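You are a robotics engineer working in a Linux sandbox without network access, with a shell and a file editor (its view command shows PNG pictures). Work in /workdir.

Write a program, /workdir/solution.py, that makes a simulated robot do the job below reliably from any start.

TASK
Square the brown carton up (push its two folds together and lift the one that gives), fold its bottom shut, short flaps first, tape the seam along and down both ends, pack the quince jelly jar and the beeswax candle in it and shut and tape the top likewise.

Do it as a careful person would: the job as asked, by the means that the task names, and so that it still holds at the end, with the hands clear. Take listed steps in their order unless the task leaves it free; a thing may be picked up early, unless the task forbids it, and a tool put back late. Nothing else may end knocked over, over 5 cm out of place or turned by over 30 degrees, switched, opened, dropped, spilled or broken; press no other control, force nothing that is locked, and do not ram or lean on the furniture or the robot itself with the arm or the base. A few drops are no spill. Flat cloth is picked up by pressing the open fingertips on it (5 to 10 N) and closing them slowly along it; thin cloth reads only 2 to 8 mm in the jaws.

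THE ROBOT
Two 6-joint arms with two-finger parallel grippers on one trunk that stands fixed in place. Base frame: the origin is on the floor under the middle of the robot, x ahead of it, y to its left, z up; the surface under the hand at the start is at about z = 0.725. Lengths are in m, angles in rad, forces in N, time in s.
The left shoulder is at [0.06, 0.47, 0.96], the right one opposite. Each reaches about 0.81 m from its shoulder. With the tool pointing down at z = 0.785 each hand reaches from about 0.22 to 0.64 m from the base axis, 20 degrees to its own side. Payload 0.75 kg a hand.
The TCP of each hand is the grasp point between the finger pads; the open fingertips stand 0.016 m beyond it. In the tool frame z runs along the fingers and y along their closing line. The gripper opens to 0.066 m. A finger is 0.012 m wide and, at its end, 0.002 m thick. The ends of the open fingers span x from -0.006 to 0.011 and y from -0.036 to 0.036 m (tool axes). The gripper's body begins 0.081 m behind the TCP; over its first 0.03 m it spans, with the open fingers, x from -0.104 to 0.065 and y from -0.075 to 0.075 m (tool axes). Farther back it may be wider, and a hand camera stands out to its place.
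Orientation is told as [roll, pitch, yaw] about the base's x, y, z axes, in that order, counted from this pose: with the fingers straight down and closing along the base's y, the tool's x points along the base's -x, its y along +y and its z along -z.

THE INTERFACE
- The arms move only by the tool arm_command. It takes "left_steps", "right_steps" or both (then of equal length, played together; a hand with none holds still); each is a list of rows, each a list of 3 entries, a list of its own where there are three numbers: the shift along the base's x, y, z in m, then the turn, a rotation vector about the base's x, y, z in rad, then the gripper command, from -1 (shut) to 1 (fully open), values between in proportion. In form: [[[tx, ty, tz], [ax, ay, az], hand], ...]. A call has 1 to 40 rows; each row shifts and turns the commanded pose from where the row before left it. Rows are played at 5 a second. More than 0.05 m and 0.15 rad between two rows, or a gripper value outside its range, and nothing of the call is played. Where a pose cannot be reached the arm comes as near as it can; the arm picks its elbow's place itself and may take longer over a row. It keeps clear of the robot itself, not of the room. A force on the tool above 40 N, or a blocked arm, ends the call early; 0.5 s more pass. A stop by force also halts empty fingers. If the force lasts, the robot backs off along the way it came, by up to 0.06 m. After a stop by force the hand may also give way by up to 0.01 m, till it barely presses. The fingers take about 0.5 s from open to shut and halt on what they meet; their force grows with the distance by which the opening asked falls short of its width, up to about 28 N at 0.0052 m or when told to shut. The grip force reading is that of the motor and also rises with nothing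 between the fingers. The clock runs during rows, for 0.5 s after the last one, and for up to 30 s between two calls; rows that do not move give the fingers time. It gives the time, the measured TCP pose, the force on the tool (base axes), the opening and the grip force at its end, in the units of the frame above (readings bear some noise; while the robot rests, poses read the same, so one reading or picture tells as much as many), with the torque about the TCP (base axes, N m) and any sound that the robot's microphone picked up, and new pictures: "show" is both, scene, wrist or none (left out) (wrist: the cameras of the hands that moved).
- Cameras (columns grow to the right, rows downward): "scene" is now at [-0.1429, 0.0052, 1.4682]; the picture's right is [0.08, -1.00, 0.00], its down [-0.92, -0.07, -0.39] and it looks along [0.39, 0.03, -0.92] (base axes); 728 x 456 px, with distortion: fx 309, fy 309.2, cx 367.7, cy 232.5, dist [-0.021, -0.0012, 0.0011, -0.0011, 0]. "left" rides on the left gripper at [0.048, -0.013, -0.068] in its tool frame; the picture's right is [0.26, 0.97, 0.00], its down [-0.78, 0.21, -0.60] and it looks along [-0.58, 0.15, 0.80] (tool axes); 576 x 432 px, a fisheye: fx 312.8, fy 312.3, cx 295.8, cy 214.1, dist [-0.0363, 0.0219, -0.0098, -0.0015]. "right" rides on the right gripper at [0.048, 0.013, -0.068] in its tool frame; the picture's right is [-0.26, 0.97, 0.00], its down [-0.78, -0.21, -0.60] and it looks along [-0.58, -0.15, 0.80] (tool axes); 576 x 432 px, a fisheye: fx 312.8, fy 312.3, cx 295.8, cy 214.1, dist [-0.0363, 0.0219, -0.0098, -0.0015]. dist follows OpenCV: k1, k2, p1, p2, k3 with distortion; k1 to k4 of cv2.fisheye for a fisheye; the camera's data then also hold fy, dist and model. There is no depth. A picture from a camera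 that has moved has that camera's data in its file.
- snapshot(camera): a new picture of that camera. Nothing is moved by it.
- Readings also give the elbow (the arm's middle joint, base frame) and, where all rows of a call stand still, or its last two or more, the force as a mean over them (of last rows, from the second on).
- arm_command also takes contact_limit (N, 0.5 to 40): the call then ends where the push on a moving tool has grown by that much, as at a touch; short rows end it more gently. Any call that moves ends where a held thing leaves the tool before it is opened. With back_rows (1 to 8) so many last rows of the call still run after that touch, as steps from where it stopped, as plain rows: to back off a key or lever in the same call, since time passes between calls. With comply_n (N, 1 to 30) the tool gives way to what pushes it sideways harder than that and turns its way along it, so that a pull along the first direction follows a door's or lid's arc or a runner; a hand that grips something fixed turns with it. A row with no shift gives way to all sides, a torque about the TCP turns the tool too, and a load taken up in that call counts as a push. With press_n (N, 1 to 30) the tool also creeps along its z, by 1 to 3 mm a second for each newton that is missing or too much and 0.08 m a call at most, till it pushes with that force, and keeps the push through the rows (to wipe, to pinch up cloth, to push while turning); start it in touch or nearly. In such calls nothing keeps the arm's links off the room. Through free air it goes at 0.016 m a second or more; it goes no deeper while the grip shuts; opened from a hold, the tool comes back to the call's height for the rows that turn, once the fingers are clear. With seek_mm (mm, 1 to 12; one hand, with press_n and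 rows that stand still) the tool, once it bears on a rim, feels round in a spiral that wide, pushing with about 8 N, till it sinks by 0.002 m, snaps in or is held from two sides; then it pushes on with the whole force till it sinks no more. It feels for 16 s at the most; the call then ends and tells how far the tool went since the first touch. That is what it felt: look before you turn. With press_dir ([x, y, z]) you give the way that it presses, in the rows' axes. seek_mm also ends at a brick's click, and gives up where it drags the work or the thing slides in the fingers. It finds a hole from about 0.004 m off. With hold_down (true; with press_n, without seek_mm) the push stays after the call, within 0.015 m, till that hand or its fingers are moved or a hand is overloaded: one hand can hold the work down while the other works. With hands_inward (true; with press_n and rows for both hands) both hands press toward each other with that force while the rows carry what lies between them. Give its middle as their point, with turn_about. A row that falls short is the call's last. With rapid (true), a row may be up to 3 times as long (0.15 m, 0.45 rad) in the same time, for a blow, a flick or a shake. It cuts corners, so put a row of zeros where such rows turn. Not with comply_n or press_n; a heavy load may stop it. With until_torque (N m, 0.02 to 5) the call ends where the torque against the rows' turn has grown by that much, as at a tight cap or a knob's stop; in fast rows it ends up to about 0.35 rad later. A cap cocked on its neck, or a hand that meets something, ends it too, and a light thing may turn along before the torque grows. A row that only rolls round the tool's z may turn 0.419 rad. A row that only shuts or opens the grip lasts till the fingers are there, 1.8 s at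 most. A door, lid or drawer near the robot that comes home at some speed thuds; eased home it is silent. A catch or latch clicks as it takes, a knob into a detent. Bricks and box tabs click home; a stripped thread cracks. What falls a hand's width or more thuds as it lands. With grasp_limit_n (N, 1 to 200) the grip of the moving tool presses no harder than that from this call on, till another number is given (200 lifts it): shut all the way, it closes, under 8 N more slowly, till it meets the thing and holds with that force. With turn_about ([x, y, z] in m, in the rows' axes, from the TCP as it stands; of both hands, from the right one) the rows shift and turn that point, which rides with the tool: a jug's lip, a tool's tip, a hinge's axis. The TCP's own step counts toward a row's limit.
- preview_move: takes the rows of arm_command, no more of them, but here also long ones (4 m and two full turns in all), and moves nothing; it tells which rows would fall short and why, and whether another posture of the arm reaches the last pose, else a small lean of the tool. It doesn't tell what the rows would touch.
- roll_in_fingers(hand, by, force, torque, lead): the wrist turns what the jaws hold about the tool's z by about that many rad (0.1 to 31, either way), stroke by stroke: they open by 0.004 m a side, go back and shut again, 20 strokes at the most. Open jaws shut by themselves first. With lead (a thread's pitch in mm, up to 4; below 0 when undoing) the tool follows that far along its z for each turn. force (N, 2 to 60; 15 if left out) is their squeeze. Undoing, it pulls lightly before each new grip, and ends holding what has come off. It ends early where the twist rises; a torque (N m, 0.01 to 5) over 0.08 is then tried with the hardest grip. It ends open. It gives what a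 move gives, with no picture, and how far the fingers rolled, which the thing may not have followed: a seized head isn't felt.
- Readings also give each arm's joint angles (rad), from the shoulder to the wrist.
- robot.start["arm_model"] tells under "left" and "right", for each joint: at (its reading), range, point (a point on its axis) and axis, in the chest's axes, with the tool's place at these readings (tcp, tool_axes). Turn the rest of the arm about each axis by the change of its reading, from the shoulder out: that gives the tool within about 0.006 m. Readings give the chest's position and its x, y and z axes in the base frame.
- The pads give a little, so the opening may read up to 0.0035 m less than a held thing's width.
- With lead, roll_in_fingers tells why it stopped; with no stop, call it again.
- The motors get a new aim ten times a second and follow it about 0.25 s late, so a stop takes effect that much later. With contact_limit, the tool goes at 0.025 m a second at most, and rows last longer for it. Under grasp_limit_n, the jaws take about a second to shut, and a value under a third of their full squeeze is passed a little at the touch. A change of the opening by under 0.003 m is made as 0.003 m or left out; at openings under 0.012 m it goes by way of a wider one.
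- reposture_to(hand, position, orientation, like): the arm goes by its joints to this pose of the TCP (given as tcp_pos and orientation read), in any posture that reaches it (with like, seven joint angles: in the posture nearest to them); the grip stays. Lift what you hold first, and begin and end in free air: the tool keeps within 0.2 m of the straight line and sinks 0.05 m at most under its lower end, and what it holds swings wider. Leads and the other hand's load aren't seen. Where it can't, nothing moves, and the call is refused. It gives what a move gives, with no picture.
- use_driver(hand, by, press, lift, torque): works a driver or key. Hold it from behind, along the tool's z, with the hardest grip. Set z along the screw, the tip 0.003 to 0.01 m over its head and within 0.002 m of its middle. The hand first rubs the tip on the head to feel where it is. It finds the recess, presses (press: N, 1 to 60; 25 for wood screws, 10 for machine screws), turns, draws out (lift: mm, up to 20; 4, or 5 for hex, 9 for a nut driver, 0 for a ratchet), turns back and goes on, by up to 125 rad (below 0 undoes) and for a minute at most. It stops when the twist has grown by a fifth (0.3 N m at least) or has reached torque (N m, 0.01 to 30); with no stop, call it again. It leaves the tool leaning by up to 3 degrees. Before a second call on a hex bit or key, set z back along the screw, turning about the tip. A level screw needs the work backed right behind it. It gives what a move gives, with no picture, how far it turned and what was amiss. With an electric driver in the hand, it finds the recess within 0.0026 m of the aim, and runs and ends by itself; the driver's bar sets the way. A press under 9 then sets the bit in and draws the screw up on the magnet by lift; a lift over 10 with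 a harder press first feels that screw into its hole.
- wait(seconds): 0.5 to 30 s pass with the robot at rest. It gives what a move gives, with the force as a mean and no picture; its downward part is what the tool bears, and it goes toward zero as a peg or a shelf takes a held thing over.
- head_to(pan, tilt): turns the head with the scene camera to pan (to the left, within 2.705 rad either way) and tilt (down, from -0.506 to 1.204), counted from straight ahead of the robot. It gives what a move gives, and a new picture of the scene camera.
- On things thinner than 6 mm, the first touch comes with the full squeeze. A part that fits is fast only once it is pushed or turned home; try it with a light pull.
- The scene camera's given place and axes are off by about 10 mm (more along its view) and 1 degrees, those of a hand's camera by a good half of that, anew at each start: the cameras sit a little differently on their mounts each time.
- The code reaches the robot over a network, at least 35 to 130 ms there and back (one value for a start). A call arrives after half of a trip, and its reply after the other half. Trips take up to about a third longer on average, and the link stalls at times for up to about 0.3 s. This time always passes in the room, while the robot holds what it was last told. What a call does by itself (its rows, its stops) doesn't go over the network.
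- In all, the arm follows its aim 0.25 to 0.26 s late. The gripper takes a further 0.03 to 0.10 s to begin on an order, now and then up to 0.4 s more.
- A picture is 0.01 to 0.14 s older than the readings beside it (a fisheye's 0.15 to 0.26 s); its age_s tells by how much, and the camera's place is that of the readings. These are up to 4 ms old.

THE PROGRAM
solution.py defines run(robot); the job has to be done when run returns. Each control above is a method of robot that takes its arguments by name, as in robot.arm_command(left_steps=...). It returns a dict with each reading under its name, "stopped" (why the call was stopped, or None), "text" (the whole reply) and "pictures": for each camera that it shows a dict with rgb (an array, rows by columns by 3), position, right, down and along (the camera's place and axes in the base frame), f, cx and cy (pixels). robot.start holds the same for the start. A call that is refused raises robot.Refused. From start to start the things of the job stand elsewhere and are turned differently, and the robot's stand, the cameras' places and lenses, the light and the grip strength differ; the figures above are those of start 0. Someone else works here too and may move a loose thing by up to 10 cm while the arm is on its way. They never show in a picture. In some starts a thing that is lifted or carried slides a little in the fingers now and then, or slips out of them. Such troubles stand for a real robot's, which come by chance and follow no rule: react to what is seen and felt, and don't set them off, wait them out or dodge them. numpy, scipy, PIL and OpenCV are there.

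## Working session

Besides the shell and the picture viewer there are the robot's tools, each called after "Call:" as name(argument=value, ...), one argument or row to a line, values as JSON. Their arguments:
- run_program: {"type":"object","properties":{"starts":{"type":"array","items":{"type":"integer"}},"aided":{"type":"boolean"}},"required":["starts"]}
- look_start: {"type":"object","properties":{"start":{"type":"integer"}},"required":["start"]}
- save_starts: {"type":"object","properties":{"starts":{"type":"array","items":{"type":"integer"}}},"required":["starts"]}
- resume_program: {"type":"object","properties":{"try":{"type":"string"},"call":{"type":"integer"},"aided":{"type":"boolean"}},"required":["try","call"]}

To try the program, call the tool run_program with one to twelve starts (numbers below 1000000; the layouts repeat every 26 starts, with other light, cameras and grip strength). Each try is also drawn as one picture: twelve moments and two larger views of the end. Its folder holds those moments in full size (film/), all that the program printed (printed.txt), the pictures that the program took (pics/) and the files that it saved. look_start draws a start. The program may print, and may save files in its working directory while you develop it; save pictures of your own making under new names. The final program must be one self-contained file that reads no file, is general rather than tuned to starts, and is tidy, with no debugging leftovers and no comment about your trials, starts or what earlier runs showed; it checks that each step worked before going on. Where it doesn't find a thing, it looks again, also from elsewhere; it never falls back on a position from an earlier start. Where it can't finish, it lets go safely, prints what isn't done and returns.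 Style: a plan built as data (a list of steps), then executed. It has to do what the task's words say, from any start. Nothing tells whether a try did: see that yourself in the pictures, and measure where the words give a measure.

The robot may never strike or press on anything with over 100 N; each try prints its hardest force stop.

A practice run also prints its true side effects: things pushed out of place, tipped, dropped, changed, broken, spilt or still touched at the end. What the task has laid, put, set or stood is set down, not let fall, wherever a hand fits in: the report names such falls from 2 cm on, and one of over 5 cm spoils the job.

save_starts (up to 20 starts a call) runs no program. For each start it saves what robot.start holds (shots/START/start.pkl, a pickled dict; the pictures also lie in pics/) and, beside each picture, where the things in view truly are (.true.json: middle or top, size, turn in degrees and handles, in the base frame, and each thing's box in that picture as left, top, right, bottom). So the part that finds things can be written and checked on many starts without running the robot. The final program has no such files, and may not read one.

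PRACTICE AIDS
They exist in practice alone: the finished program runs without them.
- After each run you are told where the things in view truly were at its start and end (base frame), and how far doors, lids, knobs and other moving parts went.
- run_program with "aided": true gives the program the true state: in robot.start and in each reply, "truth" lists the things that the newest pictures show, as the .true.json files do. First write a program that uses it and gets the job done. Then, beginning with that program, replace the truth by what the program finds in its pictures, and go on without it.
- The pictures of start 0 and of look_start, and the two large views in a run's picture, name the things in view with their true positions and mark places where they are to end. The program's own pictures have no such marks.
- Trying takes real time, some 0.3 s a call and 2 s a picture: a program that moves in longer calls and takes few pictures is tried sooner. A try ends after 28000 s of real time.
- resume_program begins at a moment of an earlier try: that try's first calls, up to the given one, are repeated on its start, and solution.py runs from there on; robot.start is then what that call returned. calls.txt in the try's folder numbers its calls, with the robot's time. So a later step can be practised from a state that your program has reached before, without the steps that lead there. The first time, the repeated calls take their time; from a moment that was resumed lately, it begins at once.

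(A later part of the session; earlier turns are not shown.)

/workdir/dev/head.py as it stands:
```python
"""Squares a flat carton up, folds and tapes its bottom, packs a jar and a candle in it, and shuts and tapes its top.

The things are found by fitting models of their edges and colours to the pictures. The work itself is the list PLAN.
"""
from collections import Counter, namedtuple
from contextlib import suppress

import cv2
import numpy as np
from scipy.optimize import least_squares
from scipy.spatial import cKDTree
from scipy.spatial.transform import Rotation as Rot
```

```bash
cd /workdir/dev; wc -l head.py kin.py arms.py model.py eye?.py job?.py; cat mk.sh; cat job1.py
```

```text
   13 head.py
   72 kin.py
  192 arms.py
   73 model.py
   86 eye1.py
  162 eye2.py
  127 eye3.py
   88 eye4.py
   82 job1.py
  224 job2.py
   81 job3.py
  209 job4.py
   97 job5.py
   51 job6.py
 1557 total
#!/bin/bash
# [OPT='{"stop":3}'] ./mk.sh [ord.py] [mock] [final]
cd /workdir/dev; pre=""; eye=eye4.py; out=../solution.py
for a in "$@"; do case $a in mock) eye=truth.py; out=/workdir/dev/mocked.py;; final) final=1;; *) pre="$pre $a";; esac; done
if [ -n "$final" ]; then cat head.py kin.py arms.py model.py eye1.py eye2.py eye3.py eye4.py job[1-6].py | grep -v '#D$' > $out; exit; fi
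(cat head.py $pre; echo "OPT = ${OPT:-dict()}"; cat kin.py arms.py dbg.py model.py eye1.py eye2.py eye3.py $eye dbg2.py job[1-6].py logwrap.py) > $out


REST = {h: Way([.35, -SIDE[h] * .42, .98], DOWNWARD) for h in HANDS}


def squaring_room(flat, low, tall):
    """The room round the flat carton, and the room for the hands at its folds."""
    rim = [(a, b) for a in np.linspace(-.168, .168, 17) for b in (-.117, .117)]
    rim += [(a, b) for a in (-.168, .168) for b in np.linspace(-.1, .1, 11)]
    hands = [(a, b) for a in (-.2, -.23, -.26, -.295) for b in (-.03, 0, .03)] + [(a, b) for a in (.2, .235) for b in (-.02, .02)]
    axes = np.array([flat.u, flat.t])[:, :2]
    return low.query(flat.c[:2] + np.array(rim) @ axes)[0].min(), tall.query(flat.c[:2] + np.array(hands) @ axes)[0].min()


def strongest_push(flat):
    """The force with which both soft shoulders can push the folds together."""
    return MOST_LAG * STIFFNESS[0] / max(abs(np.cross(flat.fold(h) - SHOULDER[h], flat.u)[2]) for h in HANDS)


def squaring_place(flat, force, low, tall):
    """Where the flat carton has room to be squared with that force and, if it can be, then taken by its near flaps."""
    low, tall = cKDTree(low), cKDTree(tall)
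    ranked = []
    for x, y, yaw in grid(np.arange(.35, .455, .01), np.arange(-.08, .045, .01), rad(np.arange(-110, -69, 5))):
        place = flat.but(x=x, y=y, yaw=yaw)
        rim, hands = squaring_room(place, low, tall)
        cramped = 10 * max(0, .012 - rim) + 10 * max(0, .025 - hands)
        nearest = x - .045 * np.cos(yaw) - .1 * abs(np.cos(yaw))
        cost = cramped + .06 * max(0, force - strongest_push(place)) + .5 * max(0, .44 - nearest) + .05 * flat.off(place)
        ranked.append((cost, len(ranked), place))
    at_start = squaring_room(flat, low, tall)[0]

    def with_the_way(entry):
        rim = min(squaring_room(flat.toward(entry[2], k), low, tall)[0] for k in (.2, .4, .6, .8))
        return entry[0] + 5 * max(0, min(.01, at_start) - rim)
    return min(sorted(ranked)[:60], key=with_the_way)[2]


TAPING = {'inverted': dict(x=.395, y=-.06, yaw=rad(-36)), 'upright': dict(x=.425, y=-.055, yaw=rad(-36))}


def carried(held, carton, place, lift):
    """The poses of hands that hold the standing carton, once it is at another place."""
    A = Rz(place.yaw - carton.yaw)
    return {h: Way(place.c + A @ (way.p - carton.c) + lift * Z, A @ way.R) for h, way in held.items()}


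GUN_WEIGHT, SWIVEL, NEAR_LEAN, SQUEEZE = 4.4, 38, 54, 8


def gun_in_hand(swivel):
    """The gun's roller and axes in the tool's frame, when it has swivelled so many degrees between the pads."""
    axes = (Ry(-rad(swivel)) @ Rz(np.pi) @ DOWNWARD).T
    return -axes @ GUN_GRIP, axes


def gun_raised(gun, angle, turn=0., lift=0.):
    """The gun's roller and axes, once it is tipped up over its nose from where it lies."""
    axes = Rz(gun.yaw + rad(turn)) @ Ry(rad(angle))
    return gun.point(GUN_NOSE) - axes @ GUN_NOSE + lift * (Z - .7 * X), axes


def gun_rolling(way, lean):
    """The gun's axes as it rolls along a level way, its handle leaning ahead."""
    down, across = -np.cos(rad(lean)) * Z - np.sin(rad(lean)) * way, np.cross(Z, way)
    return np.column_stack([down, np.cross(across, down), across])


def gun_bearing(gun):
    handle = gun.point(GUN_GRIP) - SHOULDER['right']
    return np.arctan2(handle[1], handle[0])


def within_wrist(gun, about):
    """The gun turned about a point of its own, till the wrist can reach the way that it lies."""
    return gun.turned(min(gun.yaw, gun_bearing(gun) - rad(12)), about)


def holding(roller, axes, in_hand, force=(0, 0, 0), grip=None):
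    R = axes @ in_hand[1].T
    arm = R @ in_hand[0]
    return Way(roller - arm, R, force, grip, np.cross(arm, force))
```

```bash
cd /workdir/dev; cat job2.py; cat job3.py
```

```text
def leaning(lean, toward, closing):
    """A tool that points down, and by lean toward a level direction."""
    return frame(np.sin(lean) * toward - np.cos(lean) * Z, closing)


def in_turn(stages):
    """From a list of poses for both hands to a list of poses for each."""
    return {h: [stage[h] for stage in stages] for h in stages[0]}


def unparted(sounds):
    """How many pieces of tape have been heard to stick since the strip last parted."""
    return ' '.join(sounds).split('snap')[-1].count('rip')


def rolled(hand, point, R):
    """Of the two rolls of a tool, the one that keeps its wrist from the limits."""
    def strain(R):
        way = eased(hand, tip_at(point, R))
        return abs(postures(hand, way.p, way.R)[0][5] - .5)
    return min((R, R @ Rz(np.pi)), key=strain)


class Job:
    def __init__(self, robot):
        self.arms = Arms(robot)
        self.eyes = Eyes(self.arms)
        self.carton, self.perhaps = Carton('lying', .42, 0., -np.pi / 2, rad(2)), []
        self.gun_home, self.gun_astray, self.in_hand = None, False, None
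        self.way_back, self.suspected, self.doubts = [], set(), []

    def verify(self, condition, otherwise):
        """What seems to have failed is done once more; the second time it is only noted."""
        if not condition:
            matter = self.carton.stance, otherwise
            again = matter in self.suspected
            self.suspected.add(matter)
            demand(again, otherwise)
            self.doubts.append(otherwise)

    def rest(self, hands=HANDS):
        arms = self.arms
        hands = [h for h in hands if np.linalg.norm(arms.goal[h].p - REST[h].p) > .01]
        if hands:
            arms.move({h: eased(h, arms.goal[h].moved(max(0, .97 - arms.goal[h].p[2]) * Z)) for h in hands})
            arms.travel({h: REST[h] for h in hands})

    def look(self, **changes):
        """Takes the hands away and finds the carton: as it is expected, or as it has perhaps turned out."""
        self.carton = self.carton.but(**changes)
        self.arms.world(carton=self.carton)  #D
        self.rest()
        self.carton, self.perhaps = self.eyes.carton([self.carton] + self.perhaps), []
        self.arms.world(carton=self.carton)  #D
        return self.carton

    def approach(self, seen, poses, stayed, find):
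        """Brings the hands to poses(seen), and anew if the thing has been moved meanwhile. Tells where it is."""
        confirmed = False
        for _ in range(4):
            self.arms.travel(poses(seen))
            if confirmed or stayed(seen):
                return seen
            before, seen = seen, find()
            confirmed = seen.off(before) < .006
        raise Trouble('a thing does not stay in one place')

    def hover(self, poses):
        return self.approach(self.carton, poses, self.eyes.carton_stayed, self.look)

    def begin(self):
        self.rest()
        self.eyes.calibrate()
        self.look()

    def drag_flat(self, place):
        arms = self.arms

        def on(flat, h, z, force=(0, 0, 0)):
            return tip_at(np.r_[(flat.c + SIDE[h] * .1 * flat.u)[:2], z], frame(-Z, -flat.u), force, -1)
        flat = self.hover(lambda flat: {h: on(flat, h, TABLE + .1) for h in HANDS})
        arms.place({h: on(flat, h, TABLE + .03) for h in HANDS}, .003)
        level = {h: arms.touch([h], TABLE + 2 * CARD) for h in HANDS}
        pull = {h: 2.5 * unit(on(place, h, 0).p - on(flat, h, 0).p + 1e-6) for h in HANDS}
        arms.move({h: [on(flat, h, level[h], -6 * Z)] + [on(flat.toward(place, k), h, level[h], pull[h] - 6 * Z) for k in np.linspace(.05, 1, 6)]
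                   + [on(place, h, level[h], -4 * Z), on(place, h, level[h] + .01), on(place, h, TABLE + .1)] for h in HANDS}, step=.012, turn=.06)
        self.look(x=place.x, y=place.y, yaw=place.yaw)

    def push_folds(self, lifts):
        """Pushes the two folds together and lifts the right one. lifts: the fingertips' heights over the table;
        it opens best where they meet the folds between the two layers."""
        arms = self.arms

        def poke(flat, h, point, force=(0, 0, 0), roll=0.):
            """The left hand pushes with its shut fingers, the right one with the outer of its open ones."""
            if h == 'left':
                R = leaning(rad(33 + 10 * roll), flat.u, -flat.u) @ Rz(roll * np.pi / 2)
                return tip_at(point + roll * (.006 * Z - .006 * flat.u), R, force, -1)
            R = leaning(rad(18), -flat.u, -flat.u)
            return tip_at(point + .033 * R[:, 1], R, force, 1)

        def beside(flat, h, out, z):
            return np.r_[(flat.fold(h) + SIDE[h] * out * flat.u)[:2], z]

        def tips():
            return {h: arms.at(h).tip - (h == 'right') * .033 * arms.at(h).R[:, 1] for h in HANDS}

        def span():
            return np.linalg.norm(tips()['right'] - tips()['left'])
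        if self.carton.angle < rad(12):
            self.carton = self.carton.but(angle=rad(2))
        flat = self.hover(lambda flat: {h: poke(flat, h, beside(flat, h, .012, TABLE + .11)) for h in HANDS})
        u, begun = flat.u, flat.angle
        arms.place({h: poke(flat, h, beside(flat, h, .016, TABLE + .024)) for h in HANDS}, .003, step=.02)
        over = {h: poke(flat, h, 0 * Z).tip[2] for h in HANDS}
        level = {h: arms.touch([h], TABLE + over[h]) - over[h] + lifts[h] for h in HANDS}
        level['right'] += max(0, WIDE * np.sin(begun) - .016)
        print(level)  #D
        arms.place({h: poke(flat, h, beside(flat, h, .014, level[h])) for h in HANDS}, .001, step=.005)
        arms.show('ready')  #D
        down = {'left': .7 * Z, 'right': 0 * Z}
        arms.move({h: [poke(flat, h, beside(flat, h, out, level[h]), -SIDE[h] * force * u - down[h]) for out, force in ((.012, 0), (0, 1), (0, 6))]
                   for h in HANDS}, step=.004)
        arms.show('pressed')  #D
        start, first_span = tips(), span()
        print('span', first_span)  #D

        def raised(angle, force, roll=0.):
            angle = max(rad(angle), begun)
            lift = WIDE * ((np.cos(angle) - np.cos(begun)) * u + (np.sin(angle) - np.sin(begun)) * Z)
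            along = unit(LONG * u + WIDE * (np.cos(angle) * u + np.sin(angle) * Z))
            return {'left': poke(flat, 'left', np.r_[start['left'][:2], level['left']], force * (along @ u) * u - (1 - roll) * down['left'], roll),
                    'right': poke(flat, 'right', np.r_[start['right'][:2], level['right']] + lift, -force * along)}

        def gives():
            if MOCK: return True  #D
            if begun > rad(20):
                return True
            for angle, force in ((7, 18), (14, 17), (25, 15), (35, 11)):
                if abs(span() - LONG - WIDE) > .022:
                    return False
                arms.move(raised(angle, force), step=.008)
                arms.show(str(angle)); print(first_span - span())  #D
            return first_span - span() > .007
        gave = gives()
        if gave:
            arms.move(in_turn([raised(48, 7), raised(60, 6), raised(62, 6, .5), raised(64, 6, 1)]), step=.008)
            arms.show('rolled')  #D
            arms.move(in_turn([raised(a, 6, 1) for a in (76, 88, 100)]), step=.008)
            arms.move(in_turn([raised(a, 5, 1) for a in (108, 115)]), step=.008)
            arms.show('up'); arms.snap()  #D
            arms.wait(6)
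            arms.move(in_turn([raised(100, 3, 1), raised(85, 2, 1), raised(70, 0, 1)]), step=.008)
        else:
            arms.move({h: arms.at(h).moved(SIDE[h] * .005 * u) for h in HANDS}, step=.008)
        arms.move({h: [arms.goal[h].moved(SIDE[h] * .015 * u), arms.goal[h].moved(SIDE[h] * .02 * u + .1 * Z)] for h in HANDS}, step=.015)
        self.look(angle=rad(70) if gave else begun)

    def square(self):
        for left, right in ((.0015, .007), (.001, .006), (.0015, .0085), (.003, .007), (.001, .005)):
            if self.carton.angle > rad(52):
                return
            for _ in range(3 * int(self.carton.angle < rad(20))):
                place = squaring_place(self.carton, *self.eyes.clutter())
                if self.carton.off(place) < .014:
                    break
                self.drag_flat(place)
            self.push_folds({'left': left, 'right': right})
            print('>> try', left, right, np.degrees(self.carton.angle).round())  #D
        demand(self.carton.angle > rad(52), 'the carton would not open')

    def nudge(self, place):
        """Pushes the lying carton by the near edge of its upper flap."""
        arms = self.arms

        def behind(tube, h, gap, up=0.):
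            edge = tube.c + WIDE / 2 * tube.d + (WALL / 2 + FLAP + .01 + gap) * tube.t + SIDE[h] * .085 * tube.u
            return tip_at(edge + (up - .015) * Z, frame(-Z, -tube.u), grip=-1)
        tube = self.hover(lambda tube: {h: behind(tube, h, .015, .06) for h in HANDS})
        arms.place({h: behind(tube, h, .015) for h in HANDS}, .004)
        arms.move({h: [behind(tube.toward(place, k), h, 0) for k in np.linspace(0, 1, 5)] + [behind(place, h, .015), behind(place, h, .015, .06)]
                   for h in HANDS}, step=.01, turn=.06)
        self.look(x=place.x, y=place.y, yaw=place.yaw)

    def stand(self, stance):
        """Takes the lying carton by its near short flaps and stands it on its far end."""
        arms, goal = self.arms, Carton(stance, .33, 0., -np.pi / 2)
        if self.carton.stance == stance:
            return
        for _ in range(3):
            tube = self.carton
            if tube.x - .1 * abs(np.cos(tube.yaw)) > .425:
                break
            self.nudge(tube.but(x=max(.445, tube.x + .02), yaw=-np.pi / 2))

        def pinch(tube, h, lean=50, deep=.032, up=-.024, c=None, turn=0.):
            R, A = leaning(rad(lean), -tube.t, -tube.u), rot(-turn * tube.u)
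            tip = SIDE[h] * (LONG + CARD) / 2 * tube.u + (WALL / 2 + FLAP - deep) * tube.t + up * tube.d
            return tip_at((tube.c if c is None else c) + A @ tip, A @ R)
        tube = self.hover(lambda tube: {h: pinch(tube, h, 25, -.025, .015).moved(.09 * Z, grip=1) for h in HANDS})
        arms.place({h: pinch(tube, h, 25, -.025, .015) for h in HANDS}, .004)
        arms.place({h: [pinch(tube, h, *stage) for stage in ((28, -.012, .003), (32, 0, -.008), (39, .012, -.018), (45, .022, -.023), ())]
                    for h in HANDS}, .003, step=.01, turn=.06)
        arms.set_grip({h: -1 for h in HANDS}, 6, grasp_limit_n=200)
        arms.show('pinch')  #D
        demand(all(.001 < arms.opening(h) < .008 for h in HANDS), 'the flaps were missed')
        square, high = tube.but(angle=np.pi / 2), TABLE + .15

        def lifted(k, z):
            middle = np.r_[(tube.c + k * (goal.c - tube.c))[:2], z]
            return {h: pinch(square.toward(square.but(yaw=goal.yaw), k), h, c=middle, turn=k * np.pi / 2) for h in HANDS}
        self.perhaps = [goal]
        arms.move(in_turn([lifted(0, square.c[2] + .03)] + [lifted(k, min(high, square.c[2] + .04 + .2 * k)) for k in np.linspace(.1, 1, 10)]),
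                  step=.012, turn=.06)
        arms.place(lifted(1, min(high, goal.c[2] + .035)), .003, step=.012)
        arms.show('turned')  #D
        arms.touch(HANDS, lifted(1, goal.c[2])['left'].tip[2])
        arms.show('down')  #D
        arms.set_grip({h: .3 for h in HANDS})
        arms.move({h: eased(h, arms.goal[h].moved(.06 * Z - .02 * arms.goal[h].R[:, 2])) for h in HANDS}, step=.015)
        self.carton, self.perhaps = goal, [tube]
        demand(self.look().stance == stance, 'the carton did not stand')

    def fold_short(self):
        """Creases the two short flaps against their walls and, holding them so, turns the carton for taping."""
        arms = self.arms

        def arc(box, h, angle, force=0., radius=.045):
            out, angle = SIDE[h] * box.u, rad(angle)
            R = rolled(h, box.top + LONG / 2 * out + .04 * Z, leaning(rad(8), -out, box.u))
            inward = -np.cos(angle) * out - np.sin(angle) * Z
            on_flap = box.top - .004 * Z + (LONG / 2 - radius * np.sin(angle)) * out + radius * np.cos(angle) * Z
            return tip_at(on_flap - .004 * inward - .012 * R[:, 0] + .034 * np.sign(R[:, 1] @ out) * R[:, 1], R, force * inward, 1)
        box = self.hover(lambda box: {h: arc(box, h, -20, radius=.1) for h in HANDS})
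        arms.place({h: arc(box, h, -25) for h in HANDS}, .003)
        arms.move({h: [arc(box, h, a, 4 * (a > 0)) for a in np.linspace(-10, 125, 10)] + [arc(box, h, 125)] for h in HANDS}, step=.008)
        arms.show('in')  #D
        for grip in (0, -.5, -1):
            arms.set_grip({h: grip for h in HANDS}, 5, grasp_limit_n=15)
        arms.show('creased')  #D
        demand(all(.0045 < arms.opening(h) < .02 for h in HANDS), 'a short flap was not folded')
        place, held = box.but(**TAPING[box.stance]), {h: arms.at(h) for h in HANDS}
        self.carton = box.toward(place, .5).but(flaps=SHORT_FOLDED)
        arms.move(in_turn([carried(held, box, box.toward(place, k), .01) for k in np.linspace(0, 1, 7)] + [carried(held, box, place, -.002)]), step=.012, turn=.06)
        arms.show('carried')  #D
        arms.set_grip({h: .4 for h in HANDS}, 3, grasp_limit_n=200)
        arms.move({h: [arms.goal[h].moved(.02 * Z, grip=.7), eased(h, arms.goal[h].moved(.11 * Z))] for h in HANDS}, step=.015)
        self.look(**TAPING[box.stance])

    def fold_long(self):
        """Creases one long flap after the other, the second hand backing the carton."""
        arms = self.arms

        def arc(box, h, angle, force=0., radius=.05, push=0.):
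            out, angle = -SIDE[h] * box.d, rad(angle)
            R = rolled(h, box.top + WIDE / 2 * out + .04 * Z, leaning(rad(41 - 5 * SIDE[h]), -out, box.d))
            inward = -np.cos(angle) * out - np.sin(angle) * Z
            on_flap = box.top + (WIDE / 2 - radius * np.sin(angle)) * out + radius * np.cos(angle) * Z
            return eased(h, tip_at(on_flap - .004 * inward, R, force * inward - push * out, -1))

        def crease(h, backing):
            """Follows the flap round, pushing the harder the less it gives."""
            angle, force = 0., 5.
            arms.move({h: arc(box, h, 0, 1), **backing(1)}, step=.006)
            for _ in range(16):
                arms.move({h: arc(box, h, angle + 14, force), **backing(force * np.cos(rad(angle)))}, step=.006)
                tip = arms.at(h).tip - box.top
                reached = np.degrees(np.arctan2(WIDE / 2 + .004 + SIDE[h] * tip @ box.d, tip[2]))
                print('crease', h, round(reached), round(np.hypot(WIDE / 2 + SIDE[h] * tip @ box.d, tip[2]), 3), force)  #D
                force = min(force + 2.5, 15) if reached < angle + 8 else max(force - 1, 6)
                angle = max(angle, reached)
                if angle > 60:
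                    return arms.move(in_turn([{h: arc(box, h, a, f), **backing(0)} for a, f in ((80, 7), (90, 8), (90, 13))]), step=.006)
            raise Trouble('a long flap would not fold')
        if self.carton.off(self.carton.but(**TAPING[self.carton.stance])) > .045 and not self.carton.flaps[2:].any():
            self.fold_short()
        box = self.hover(lambda box: {h: arc(box, h, -25, radius=.1) for h in HANDS})
        beside = arc(box, 'left', 0, radius=.015).moved(.018 * box.d)
        arms.place({'right': arc(box, 'right', -20), 'left': beside}, .003)
        crease('right', lambda force: {'left': arc(box, 'left', 0, force, .015)})
        arms.show('one')  #D
        arms.place({'left': [beside, arc(box, 'left', -20)]}, .003, step=.01)
        crease('left', lambda force: {'right': arc(box, 'right', 90, 13, push=.7 * force)})
        arms.show('two')  #D
        arms.wait(3)
        arms.move({h: [arc(box, h, 90, 5), arc(box, h, 50), eased(h, arc(box, h, 40).moved(.05 * Z - SIDE[h] * .05 * box.d))] for h in HANDS}, step=.015)
        self.perhaps = [box.but(flaps=CREASED * folded) for folded in ([1, 1, 1, 0], [1, 1, 0, 1])]
        self.verify(self.look(flaps=CREASED).flaps.all(), 'a long flap still stands')

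    def hold_shut(self):
        """The left hand presses both long flaps down, astride the seam near its end."""
        arms = self.arms

        def astride(box, z, force=0., grip=1):
            return {'left': tip_at(box.top - .06 * box.u + z * Z, leaning(rad(25), box.u, -box.d), -force * Z, grip)}
        box = self.hover(lambda box: astride(box, .1))
        arms.place(astride(box, .05))
        arms.move(in_turn([astride(box, *stage) for stage in ((.024, 0, 1), (.022, 8, .9), (.016, 15, .7), (.008, 18, .5), (0, 18, .3))]), step=.006)
        arms.move(astride(box, arms.at('left').tip[2] - box.top[2], 20, .1), step=.006)
        arms.show('hold', 'left')  #D
        demand(arms.at('left').tip[2] < box.top[2] + .017, 'the long flaps would not go down')
        self.carton = box.but(flaps=SHUT)
        self.verify(self.eyes.carton_stayed(self.carton, .016), 'the carton seems to give way under the hand')
```

```bash
cd /workdir/dev; cat job4.py; cat job5.py; cat job6.py
```

```text
    def find_gun(self):
        self.rest(['right'])
        return self.eyes.gun()

    def grip_gun(self, seen, grasp):
        """Takes the lying gun's handle in a loose grip. grasp(gun) is the hand's pose for that."""
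        arms = self.arms
        gun = self.approach(seen, lambda gun: {'right': grasp(gun).moved(.2 * Z, grip=1)}, self.eyes.gun_stayed, self.find_gun)
        if not self.gun_astray and (self.gun_home is None or gun.off(self.gun_home) > .03):
            self.gun_home = within_wrist(gun, GUN_MASS)
        self.gun_astray = True
        arms.place({'right': grasp(gun).moved(.055 * Z)}, .003)
        arms.place({'right': grasp(gun)}, step=.015)
        arms.set_grip({'right': -1}, 8, grasp_limit_n=12)
        arms.show('grip', 'right')  #D
        demand(.016 < arms.opening('right') < .032, 'the handle of the tape gun was missed')
        return gun

    def release_gun(self):
        self.arms.set_grip({'right': 1}, 4, grasp_limit_n=200)
        self.arms.shift('right', .15 * Z, step=.02)

    def slide_gun(self):
        """Slides the gun back to its place, if it has come to lie elsewhere."""
        def grasp(gun):
            bearing = gun_bearing(gun)
            gun = gun.turned(bearing + np.clip(wrapped(gun.yaw - bearing), -2.9, 2.9), GUN_GRIP)
            return Way(gun.point(GUN_GRIP), Rz(gun.yaw) @ DOWNWARD)
        gun, home = self.find_gun(), self.gun_home
        print('   gun off home %.0f mm' % (gun.off(home) * 1e3))  #D
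        if gun.off(home) > .03:
            gun = self.grip_gun(gun, grasp)
            path = [Spot(gun.p + k * (home.p - gun.p), gun.yaw + k * (home.yaw - gun.yaw)) for k in np.linspace(0, 1, 12)]
            self.arms.place({'right': [grasp(spot).moved(.006 * Z) for spot in path] + [grasp(home)]}, .003, step=.012, turn=.06)
            self.release_gun()
            demand(self.find_gun().off(home) < .035, 'the tape gun is not in its place')
        self.gun_astray = False

    def gun_stages(self, gun):
        stages = (45, -4, 0), (52, -10, 0), (60, -20, 0), (67, -33, 0), (74, -50, .02), (82, -70, .04), (90, -90, .06)
        return [holding(*gun_raised(gun, *stage), self.in_hand).moved(force=(GUN_WEIGHT if stage[2] else 2) * Z) for stage in stages]

    def swivel_gun(self, gun, angles):
        ways = [holding(*gun_raised(gun, a), gun_in_hand(a)).moved(force=2 * (a > 0) * Z) for a in angles]
        self.arms.move({'right': ways}, step=.014)

    def bear_gun(self):
        self.arms.load['right'] = GUN_WEIGHT, self.in_hand[0] + self.in_hand[1] @ GUN_MASS

    def sight_gun(self):
        """Sees how the gun truly lies to the hand as it is read."""
        demand(self.arms.holds('right'), 'the tape gun has left the hand')
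        at = self.arms.at('right')
        roller, axes = self.eyes.held_gun(self.roller(), at.R @ self.in_hand[1], at.p, self.carton)
        self.in_hand = at.R.T @ (roller - at.p), at.R.T @ axes
        self.bear_gun()

    def show_gun(self):
        """Holds the gun beside the far end, where all of it can be seen."""
        self.arms.move(self.gun_at(self.carton.on_seam(-.16, .02) - .1 * self.carton.d, -8), step=.02)
        self.sight_gun()

    def take_gun(self):
        """Lifts the gun's handle in a loose grip, so that it swivels, and then stands the gun up."""
        arms = self.arms
        if self.gun_astray:
            self.slide_gun()
        gun = self.grip_gun(self.find_gun(), lambda gun: holding(*gun_raised(within_wrist(gun, GUN_GRIP), 0), gun_in_hand(0)))
        gun = within_wrist(gun, GUN_NOSE)
        self.swivel_gun(gun, np.linspace(5, SWIVEL, 8))
        arms.set_grip({'right': -1}, 5, grasp_limit_n=200)
        self.in_hand = gun_in_hand(SWIVEL)
        arms.move({'right': self.gun_stages(gun)}, step=.015)
        arms.goal['right'] = arms.goal['right'].moved()
        self.bear_gun()
        arms.world(gun=self.in_hand)  #D
        self.show_gun()

    def lay_gun(self):
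        """Sets the gun on its nose, and lets it swivel back in a loose grip."""
        arms = self.arms
        self.show_gun()
        stages = self.gun_stages(self.gun_home)[::-1]
        arms.place({'right': stages[0].moved()}, .003, step=.02)
        arms.goal['right'], arms.load['right'], self.in_hand = arms.goal['right'].moved(force=GUN_WEIGHT * Z), None, None
        arms.move({'right': stages}, step=.012)
        arms.show('nose down', 'right')  #D
        arms.set_grip({'right': -1}, 4, grasp_limit_n=12)
        self.swivel_gun(self.gun_home, np.linspace(SWIVEL - 3, 0, 8))
        arms.world(gun=None, box=None)  #D
        self.release_gun()

    def return_gun(self):
        if self.in_hand is not None:
            self.lay_gun()
        self.slide_gun()

    def withdraw_gun(self):
        """Takes the gun up off the carton and toward the robot, from wherever it is."""
        box, roller = self.carton, self.roller()
        lean = np.degrees(np.arcsin(self.arms.at('right').R @ self.in_hand[1][:, 0] @ box.u))
        above = np.r_[roller[:2], box.top[2] + .045]
        aside = above - (.13 + (above - box.top) @ box.d) * box.d
        self.arms.move(in_turn([self.gun_at(above, min(lean, 30)), self.gun_at(aside, min(lean, 10))]), step=.012, turn=.07)

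    def gun_at(self, point, lean, force=(0, 0, 0)):
        return {'right': holding(point, gun_rolling(-self.carton.u, lean), self.in_hand, force)}

    def roller(self):
        at = self.arms.at('right')
        return at.p + at.R @ self.in_hand[0]

    def told(self, tag):  #D
        arms, ahead = self.arms, -self.carton.u; v = self.roller() - self.carton.top; F = np.array(arms.last['right_ft_force'])  #D
        print(tag, '%4.0f %3.0f %4.0f' % (v @ ahead * 1e3, v @ np.cross(Z, ahead) * 1e3, v[2] * 1e3), 'F %.0f %.0f' % (F @ ahead, F[2]), 'op', arms.opening('right'), ''.join(s[0] for s in arms.sounds))  #D
  #D
    def roll(self, start, end, into, lean, force, enough):
        """Presses the roller on at start, rolls it to end or till enough pieces have been heard to stick, and lifts it.
        Tells how many have stuck since the strip last parted."""
        arms, off, along, heard = self.arms, start - .014 * into, unit(end - start), len(self.arms.sounds)

        def stuck():
            return unparted(arms.sounds[heard:])

        def gone():
            return (self.roller() - start) @ along
        arms.place(self.gun_at(np.r_[off[:2], max(off[2], self.carton.on_seam(0, .008)[2])], lean), .004, step=.015, turn=.07)
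        self.sight_gun()
        arms.place(self.gun_at(off, lean), step=.012, turn=.07)
        depth = 0.
        for _ in range(3):
            arms.move(self.gun_at(start + depth * into, lean, force * into), step=.004)
            self.told('press')  #D
            gap = np.clip((self.roller() - start) @ into - depth, -.01, .01)
            gap *= not MOCK  #D
            if abs(gap) < .003:
                break
            depth += .8 * gap
        before = self.roller()
        self.sight_gun()
        depth += (self.roller() - before) @ into
        aim, length = gone(), (end - start) @ along
        count, due = stuck(), aim + (CELL + .002 if stuck() else .6 * CELL)
        while count < enough and aim < length + .009 and gone() < length - .002:
            if gone() > due and force < 12:
                force += 2
                print('harder', force)  #D
            else:
                aim += np.clip(length - gone(), .004, .008)
            arms.move(self.gun_at(start + aim * along + depth * into, lean, force * into), step=.003, turn=.03)
            if stuck() != count:
                count, due = stuck(), gone() + CELL + .002
        self.told('rolled'); arms.sounds += ['rip'] * 9 * MOCK  #D
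        last = start + gone() * along + depth * into
        arms.move(in_turn([self.gun_at(last - up * into, lean) for up in (0, .016)]), step=.006)
        return stuck()

    def lay(self, pieces, start, end, into, lean, enough=99):
        """Rolls till at least so many pieces stick in one pass: if need be again, harder, and from a little elsewhere."""
        along = unit(end - start)
        for force, back, aside in ((7, 0, 0), (9, .007, 0), (9, -.005, .008), (9, .007, -.008), (9, 0, .015), (9, 0, -.015)):
            shift = aside * self.carton.d
            if self.roll(start + shift - back * along, end + shift, into, lean, force, enough) >= pieces:
                return
        raise Trouble('the tape would not stick')

    def tape_far_end(self):
        arms, box = self.arms, self.carton
        arms.world(box=(box.top - .085 * Z, np.column_stack([box.u, box.d, Z]), np.array([.1035, .068, .085])))  #D
        arms.move(self.gun_at(box.on_seam(-.15, .03) - .02 * box.d, -8), step=.02)
        self.sight_gun()
        self.lay(3, box.on_end(1, .039), box.on_end(1, .004), -box.u, -8)
        arms.move(self.gun_at(box.on_seam(-.128, .014), -8), step=.01)

    def tape_seam(self):
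        """Once the first pieces keep the flaps down, the left hand makes way."""
        arms, box = self.arms, self.carton
        self.lay(3, box.on_seam(-.093), box.on_seam(-.042), -Z, 13)
        hand = arms.at('left')
        arms.move({'left': [hand, hand.moved(.02 * Z), hand.moved(.05 * Z - .06 * box.u + .14 * box.d)]}, step=.008)
        arms.travel({'left': Way([.34, .24, 1.], self.beside_seam(0)['left'].R, grip=0)})
        self.lay(6, box.on_seam(-.05), box.on_seam(.058), -Z, 15)
        self.lay(3, box.on_seam(.05), box.on_seam(.094), -Z, NEAR_LEAN)
        self.carton = box.but(taped=True)

    def beside_seam(self, back, force=0.):
        box = self.carton
        R = leaning(rad(42), -box.d, box.u)
        return {'left': eased('left', tip_at(box.top + .015 * box.u + .042 * box.d + .002 * Z - back * R[:, 2], R, -force * Z, 0))}

    def tape_near_end(self):
        """The left hand keeps the carton in its place. At the end the gun is drawn off, which cuts the strip."""
        arms, box = self.arms, self.carton
        arms.place(self.beside_seam(.04), .004)
        arms.move(in_turn([self.beside_seam(.004), self.beside_seam(0, 12)]), step=.006)
        arms.show('held', 'left')  #D
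        self.lay(2, box.on_end(-1, .005), box.on_end(-1, .044), box.u, NEAR_LEAN, 3)
        stages = (.025, .04, 40), (.05, .03, 30), (.055, -.035, 22)
        arms.move(in_turn([self.gun_at(box.on_end(-1, down) - out * box.u, lean) for out, down, lean in stages]), step=.008, turn=.06)
        arms.move(self.gun_at(box.on_seam(.14, .02) - .13 * box.d, 10), step=.015)
        print('sounds', ''.join(s[0] for s in arms.sounds))  #D
        arms.sounds += ['snap'] * MOCK  #D
        demand(not unparted(arms.sounds), 'the tape was not cut')
        arms.move(in_turn([self.beside_seam(0), self.beside_seam(.06)]), step=.008)
        self.rest(['left'])

    def check_tape(self):
        self.verify(not self.eyes.bare_pieces(self.look()), 'the strip of tape seems to have a gap')

    def clasp(self, spot, pitch, place, tipped):
        """Takes the inverted carton by its end walls between the pads of the outer fingers, and sets it down
        at place, tipped away from the robot. spot: how far toward the far wall and the top from its middle."""
        arms = self.arms

        def between(box, k, lift=0., force=0., gap=0., up=0.):
            now, angle = box.toward(place, k), k * rad(tipped)
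            A = Rz(now.yaw + np.pi / 2) @ Ry(angle)
            middle = np.array([now.x, now.y, TABLE + HEIGHT['inverted'] * np.cos(angle) + (WIDE + CARD) / 2 * np.sin(angle) + lift])
            ways = {}
            for h in HANDS:
                out, R = -SIDE[h] * Y, Ry(rad(pitch)) @ leaning(rad(22), SIDE[h] * Y, Y)
                point = [spot[0], 0, spot[1]] + (LONG / 2 + .002 + gap) * out + .033 * SIDE[h] * R[:, 1]
                ways[h] = tip_at(middle + A @ point + up * (Z - .4 * X), A @ R, -force * A @ out, 1)
            return ways
        if self.carton.stance != 'inverted':
            return
        box = self.hover(lambda box: between(box, 0, gap=.07, up=.06))
        arms.place(between(box, 0, gap=.015), .003)
        self.perhaps = [place]
        arms.move(in_turn([between(box, 0), between(box, 0, 0, SQUEEZE), between(box, 0, .012, SQUEEZE)]), step=.005)
        arms.show('clamped')  #D
        arms.move(in_turn([between(box, k, .018, SQUEEZE) for k in np.linspace(.05, 1, 12)]), step=.01, turn=.06)
        arms.show('carried')  #D
        arms.move(in_turn([between(box, 1, -.006, SQUEEZE), between(box, 1, -.002)]), step=.006)
        arms.move(in_turn([between(box, 1, gap=.015), {h: eased(h, way) for h, way in between(box, 1, gap=.025, up=.05).items()}]), step=.012)
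        self.carton, self.perhaps = place, [box]
        demand(self.look().stance == place.stance and self.carton.off(place) < .07, 'the carton slipped between the hands')

    def straighten(self):
        self.clasp((0, WALL / 2 - .014), -15, self.carton.but(x=.44, y=0., yaw=-np.pi / 2), 0)

    def lay_down(self):
        """Tips the inverted carton, so that it lies with its open end toward the robot."""
        self.clasp((-WIDE / 2 + .012, -.015), -63, Carton('lying', .45, 0., -np.pi / 2, taped=True), 90)

    def pack(self, name, side):
        """Sets a thing on the carton's floor, on its far (1) or near (-1) side. The hand's camera faces the free side."""
        arms = self.arms

        def over(foot, up=0., grip=None):
            across = side * np.cross(Z, self.carton.u)
            return {'left': Way(foot + (ITEM_HEIGHT[name] - .002 + up) * Z, leaning(rad(8), across, np.cross(Z, across)), grip=grip)}

        def find():
            self.rest()
            return self.eyes.item(name)

        def beneath(item):
            arms.place(over(item.p, .045), .003)
            return self.eyes.item_under_hand(name, item)
        foot = self.approach(find(), lambda item: over(item.p, .09, 1), beneath, find).p
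        arms.place(over(foot, .035))
        arms.place(over(foot), step=.012)
        arms.set_grip({'left': -1}, 7, grasp_limit_n=14)
        arms.show('grip', 'left')  #D
        demand(.04 < arms.opening('left') < .056, f'the {name} was missed')
        self.way_back = [over(foot, .19), over(foot)]
        arms.move(in_turn([over(foot, .02), over(foot, .19)]), step=.02)
        box = self.carton = self.eyes.carton([self.carton])
        floor = np.r_[(box.c + side * .029 * np.cross(Z, box.u))[:2], TABLE + .005]
        arms.place(over(floor, .19), step=.025)
        arms.show('above', 'left'); arms.snap('left')  #D
        arms.place(over(floor, .03), step=.015)
        arms.touch(['left'], over(floor)['left'].tip[2])
        arms.show('down', 'left')  #D
        demand(arms.opening('left') > .04, f'the {name} has left the hand')
        arms.set_grip({'left': 1}, 4, grasp_limit_n=200)
        self.way_back = []
        arms.move(over(floor, .15), step=.02)
        self.eyes.item_under_hand(name, Spot(floor)); arms.snap()  #D
        self.rest()

    def let_go(self):
        """Sets down what the hands hold, opens them and takes them away."""
        arms = self.arms
        arms.wait(.5)
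        with suppress(Trouble):
            if self.in_hand is not None and arms.holds('right'):
                self.withdraw_gun()
                self.lay_gun()
            elif self.way_back and arms.holds('left'):
                arms.shift('left', (self.way_back[0]['left'].p - arms.goal['left'].p) * Z, step=.02)
                arms.place(in_turn(self.way_back), .003, step=.02)
            elif all(map(arms.holds, HANDS)):
                arms.move({h: eased(h, arms.goal[h].moved(-.05 * Z)) for h in HANDS}, step=.004, contact_limit=5)
        self.in_hand, self.way_back, arms.load['right'] = None, [], None
        for h in filter(arms.holds, HANDS):
            arms.set_grip({h: 1}, grasp_limit_n=200)
        self.rest()

    def recover(self):
        self.let_go()
        if self.carton.stance != 'lying':
            self.perhaps += [self.carton.but(flaps=flaps) for flaps in (OPEN, SHORT_FOLDED, CREASED, SHUT)]
        self.look()


# back: how many steps before it the work is taken up again, if the step fails.
Step = namedtuple('Step', 'what action arguments back', defaults=((), 0))
ATTEMPTS = 5


def shutting(end):
    return [Step(f'fold the short {end} flaps', Job.fold_short),
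            Step(f'fold the long {end} flaps', Job.fold_long),
            Step(f'hold the {end} shut', Job.hold_shut),
            Step('take the tape gun', Job.take_gun, back=1),
            Step(f'tape the far end of the {end}', Job.tape_far_end, back=2),
            Step(f'tape the seam of the {end}', Job.tape_seam, back=3),
            Step(f'tape the near end of the {end}', Job.tape_near_end, back=4),
            Step('put the tape gun back', Job.return_gun),
            Step(f'check the tape of the {end}', Job.check_tape, back=6)]


PLAN = [Step('find the carton', Job.begin),
        Step('square the carton up', Job.square),
        Step('stand it bottom up', Job.stand, ('inverted',), back=1),
        *shutting('bottom'),
        Step('set the carton straight', Job.straighten),
        Step('lay it on its side', Job.lay_down, back=1),
        Step('stand it on its bottom', Job.stand, ('upright',)),
        Step(f'pack the {JAR}', Job.pack, (JAR, 1)),
        Step(f'pack the {CANDLE}', Job.pack, (CANDLE, -1)),
        *shutting('top')]


def run(robot):
    job, setbacks, index = Job(robot), Counter(), 0
    index = restore(job, setbacks)  #D
    while index < len(PLAN) and max(setbacks.values(), default=0) < ATTEMPTS:
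        step = PLAN[index]
        if mark(job, index, setbacks): return  #D
        try:
            step.action(job, *step.arguments)
            index += 1
        except (Trouble, robot.Refused) as trouble:
            print(f'Setback ({step.what}): {trouble}')
            if setback(job, trouble, setbacks): return  #D
            setbacks[index] += 1
            index -= step.back * (setbacks[index] < ATTEMPTS)
            with suppress(Trouble, robot.Refused):
                job.recover()
    mark(job, index, setbacks)  #D
    for doubt in job.doubts:
        print(f'Not sure: {doubt}')
    print('Not done: ' + '; '.join(step.what for step in PLAN[index:]) if PLAN[index:] else 'Done.')
```

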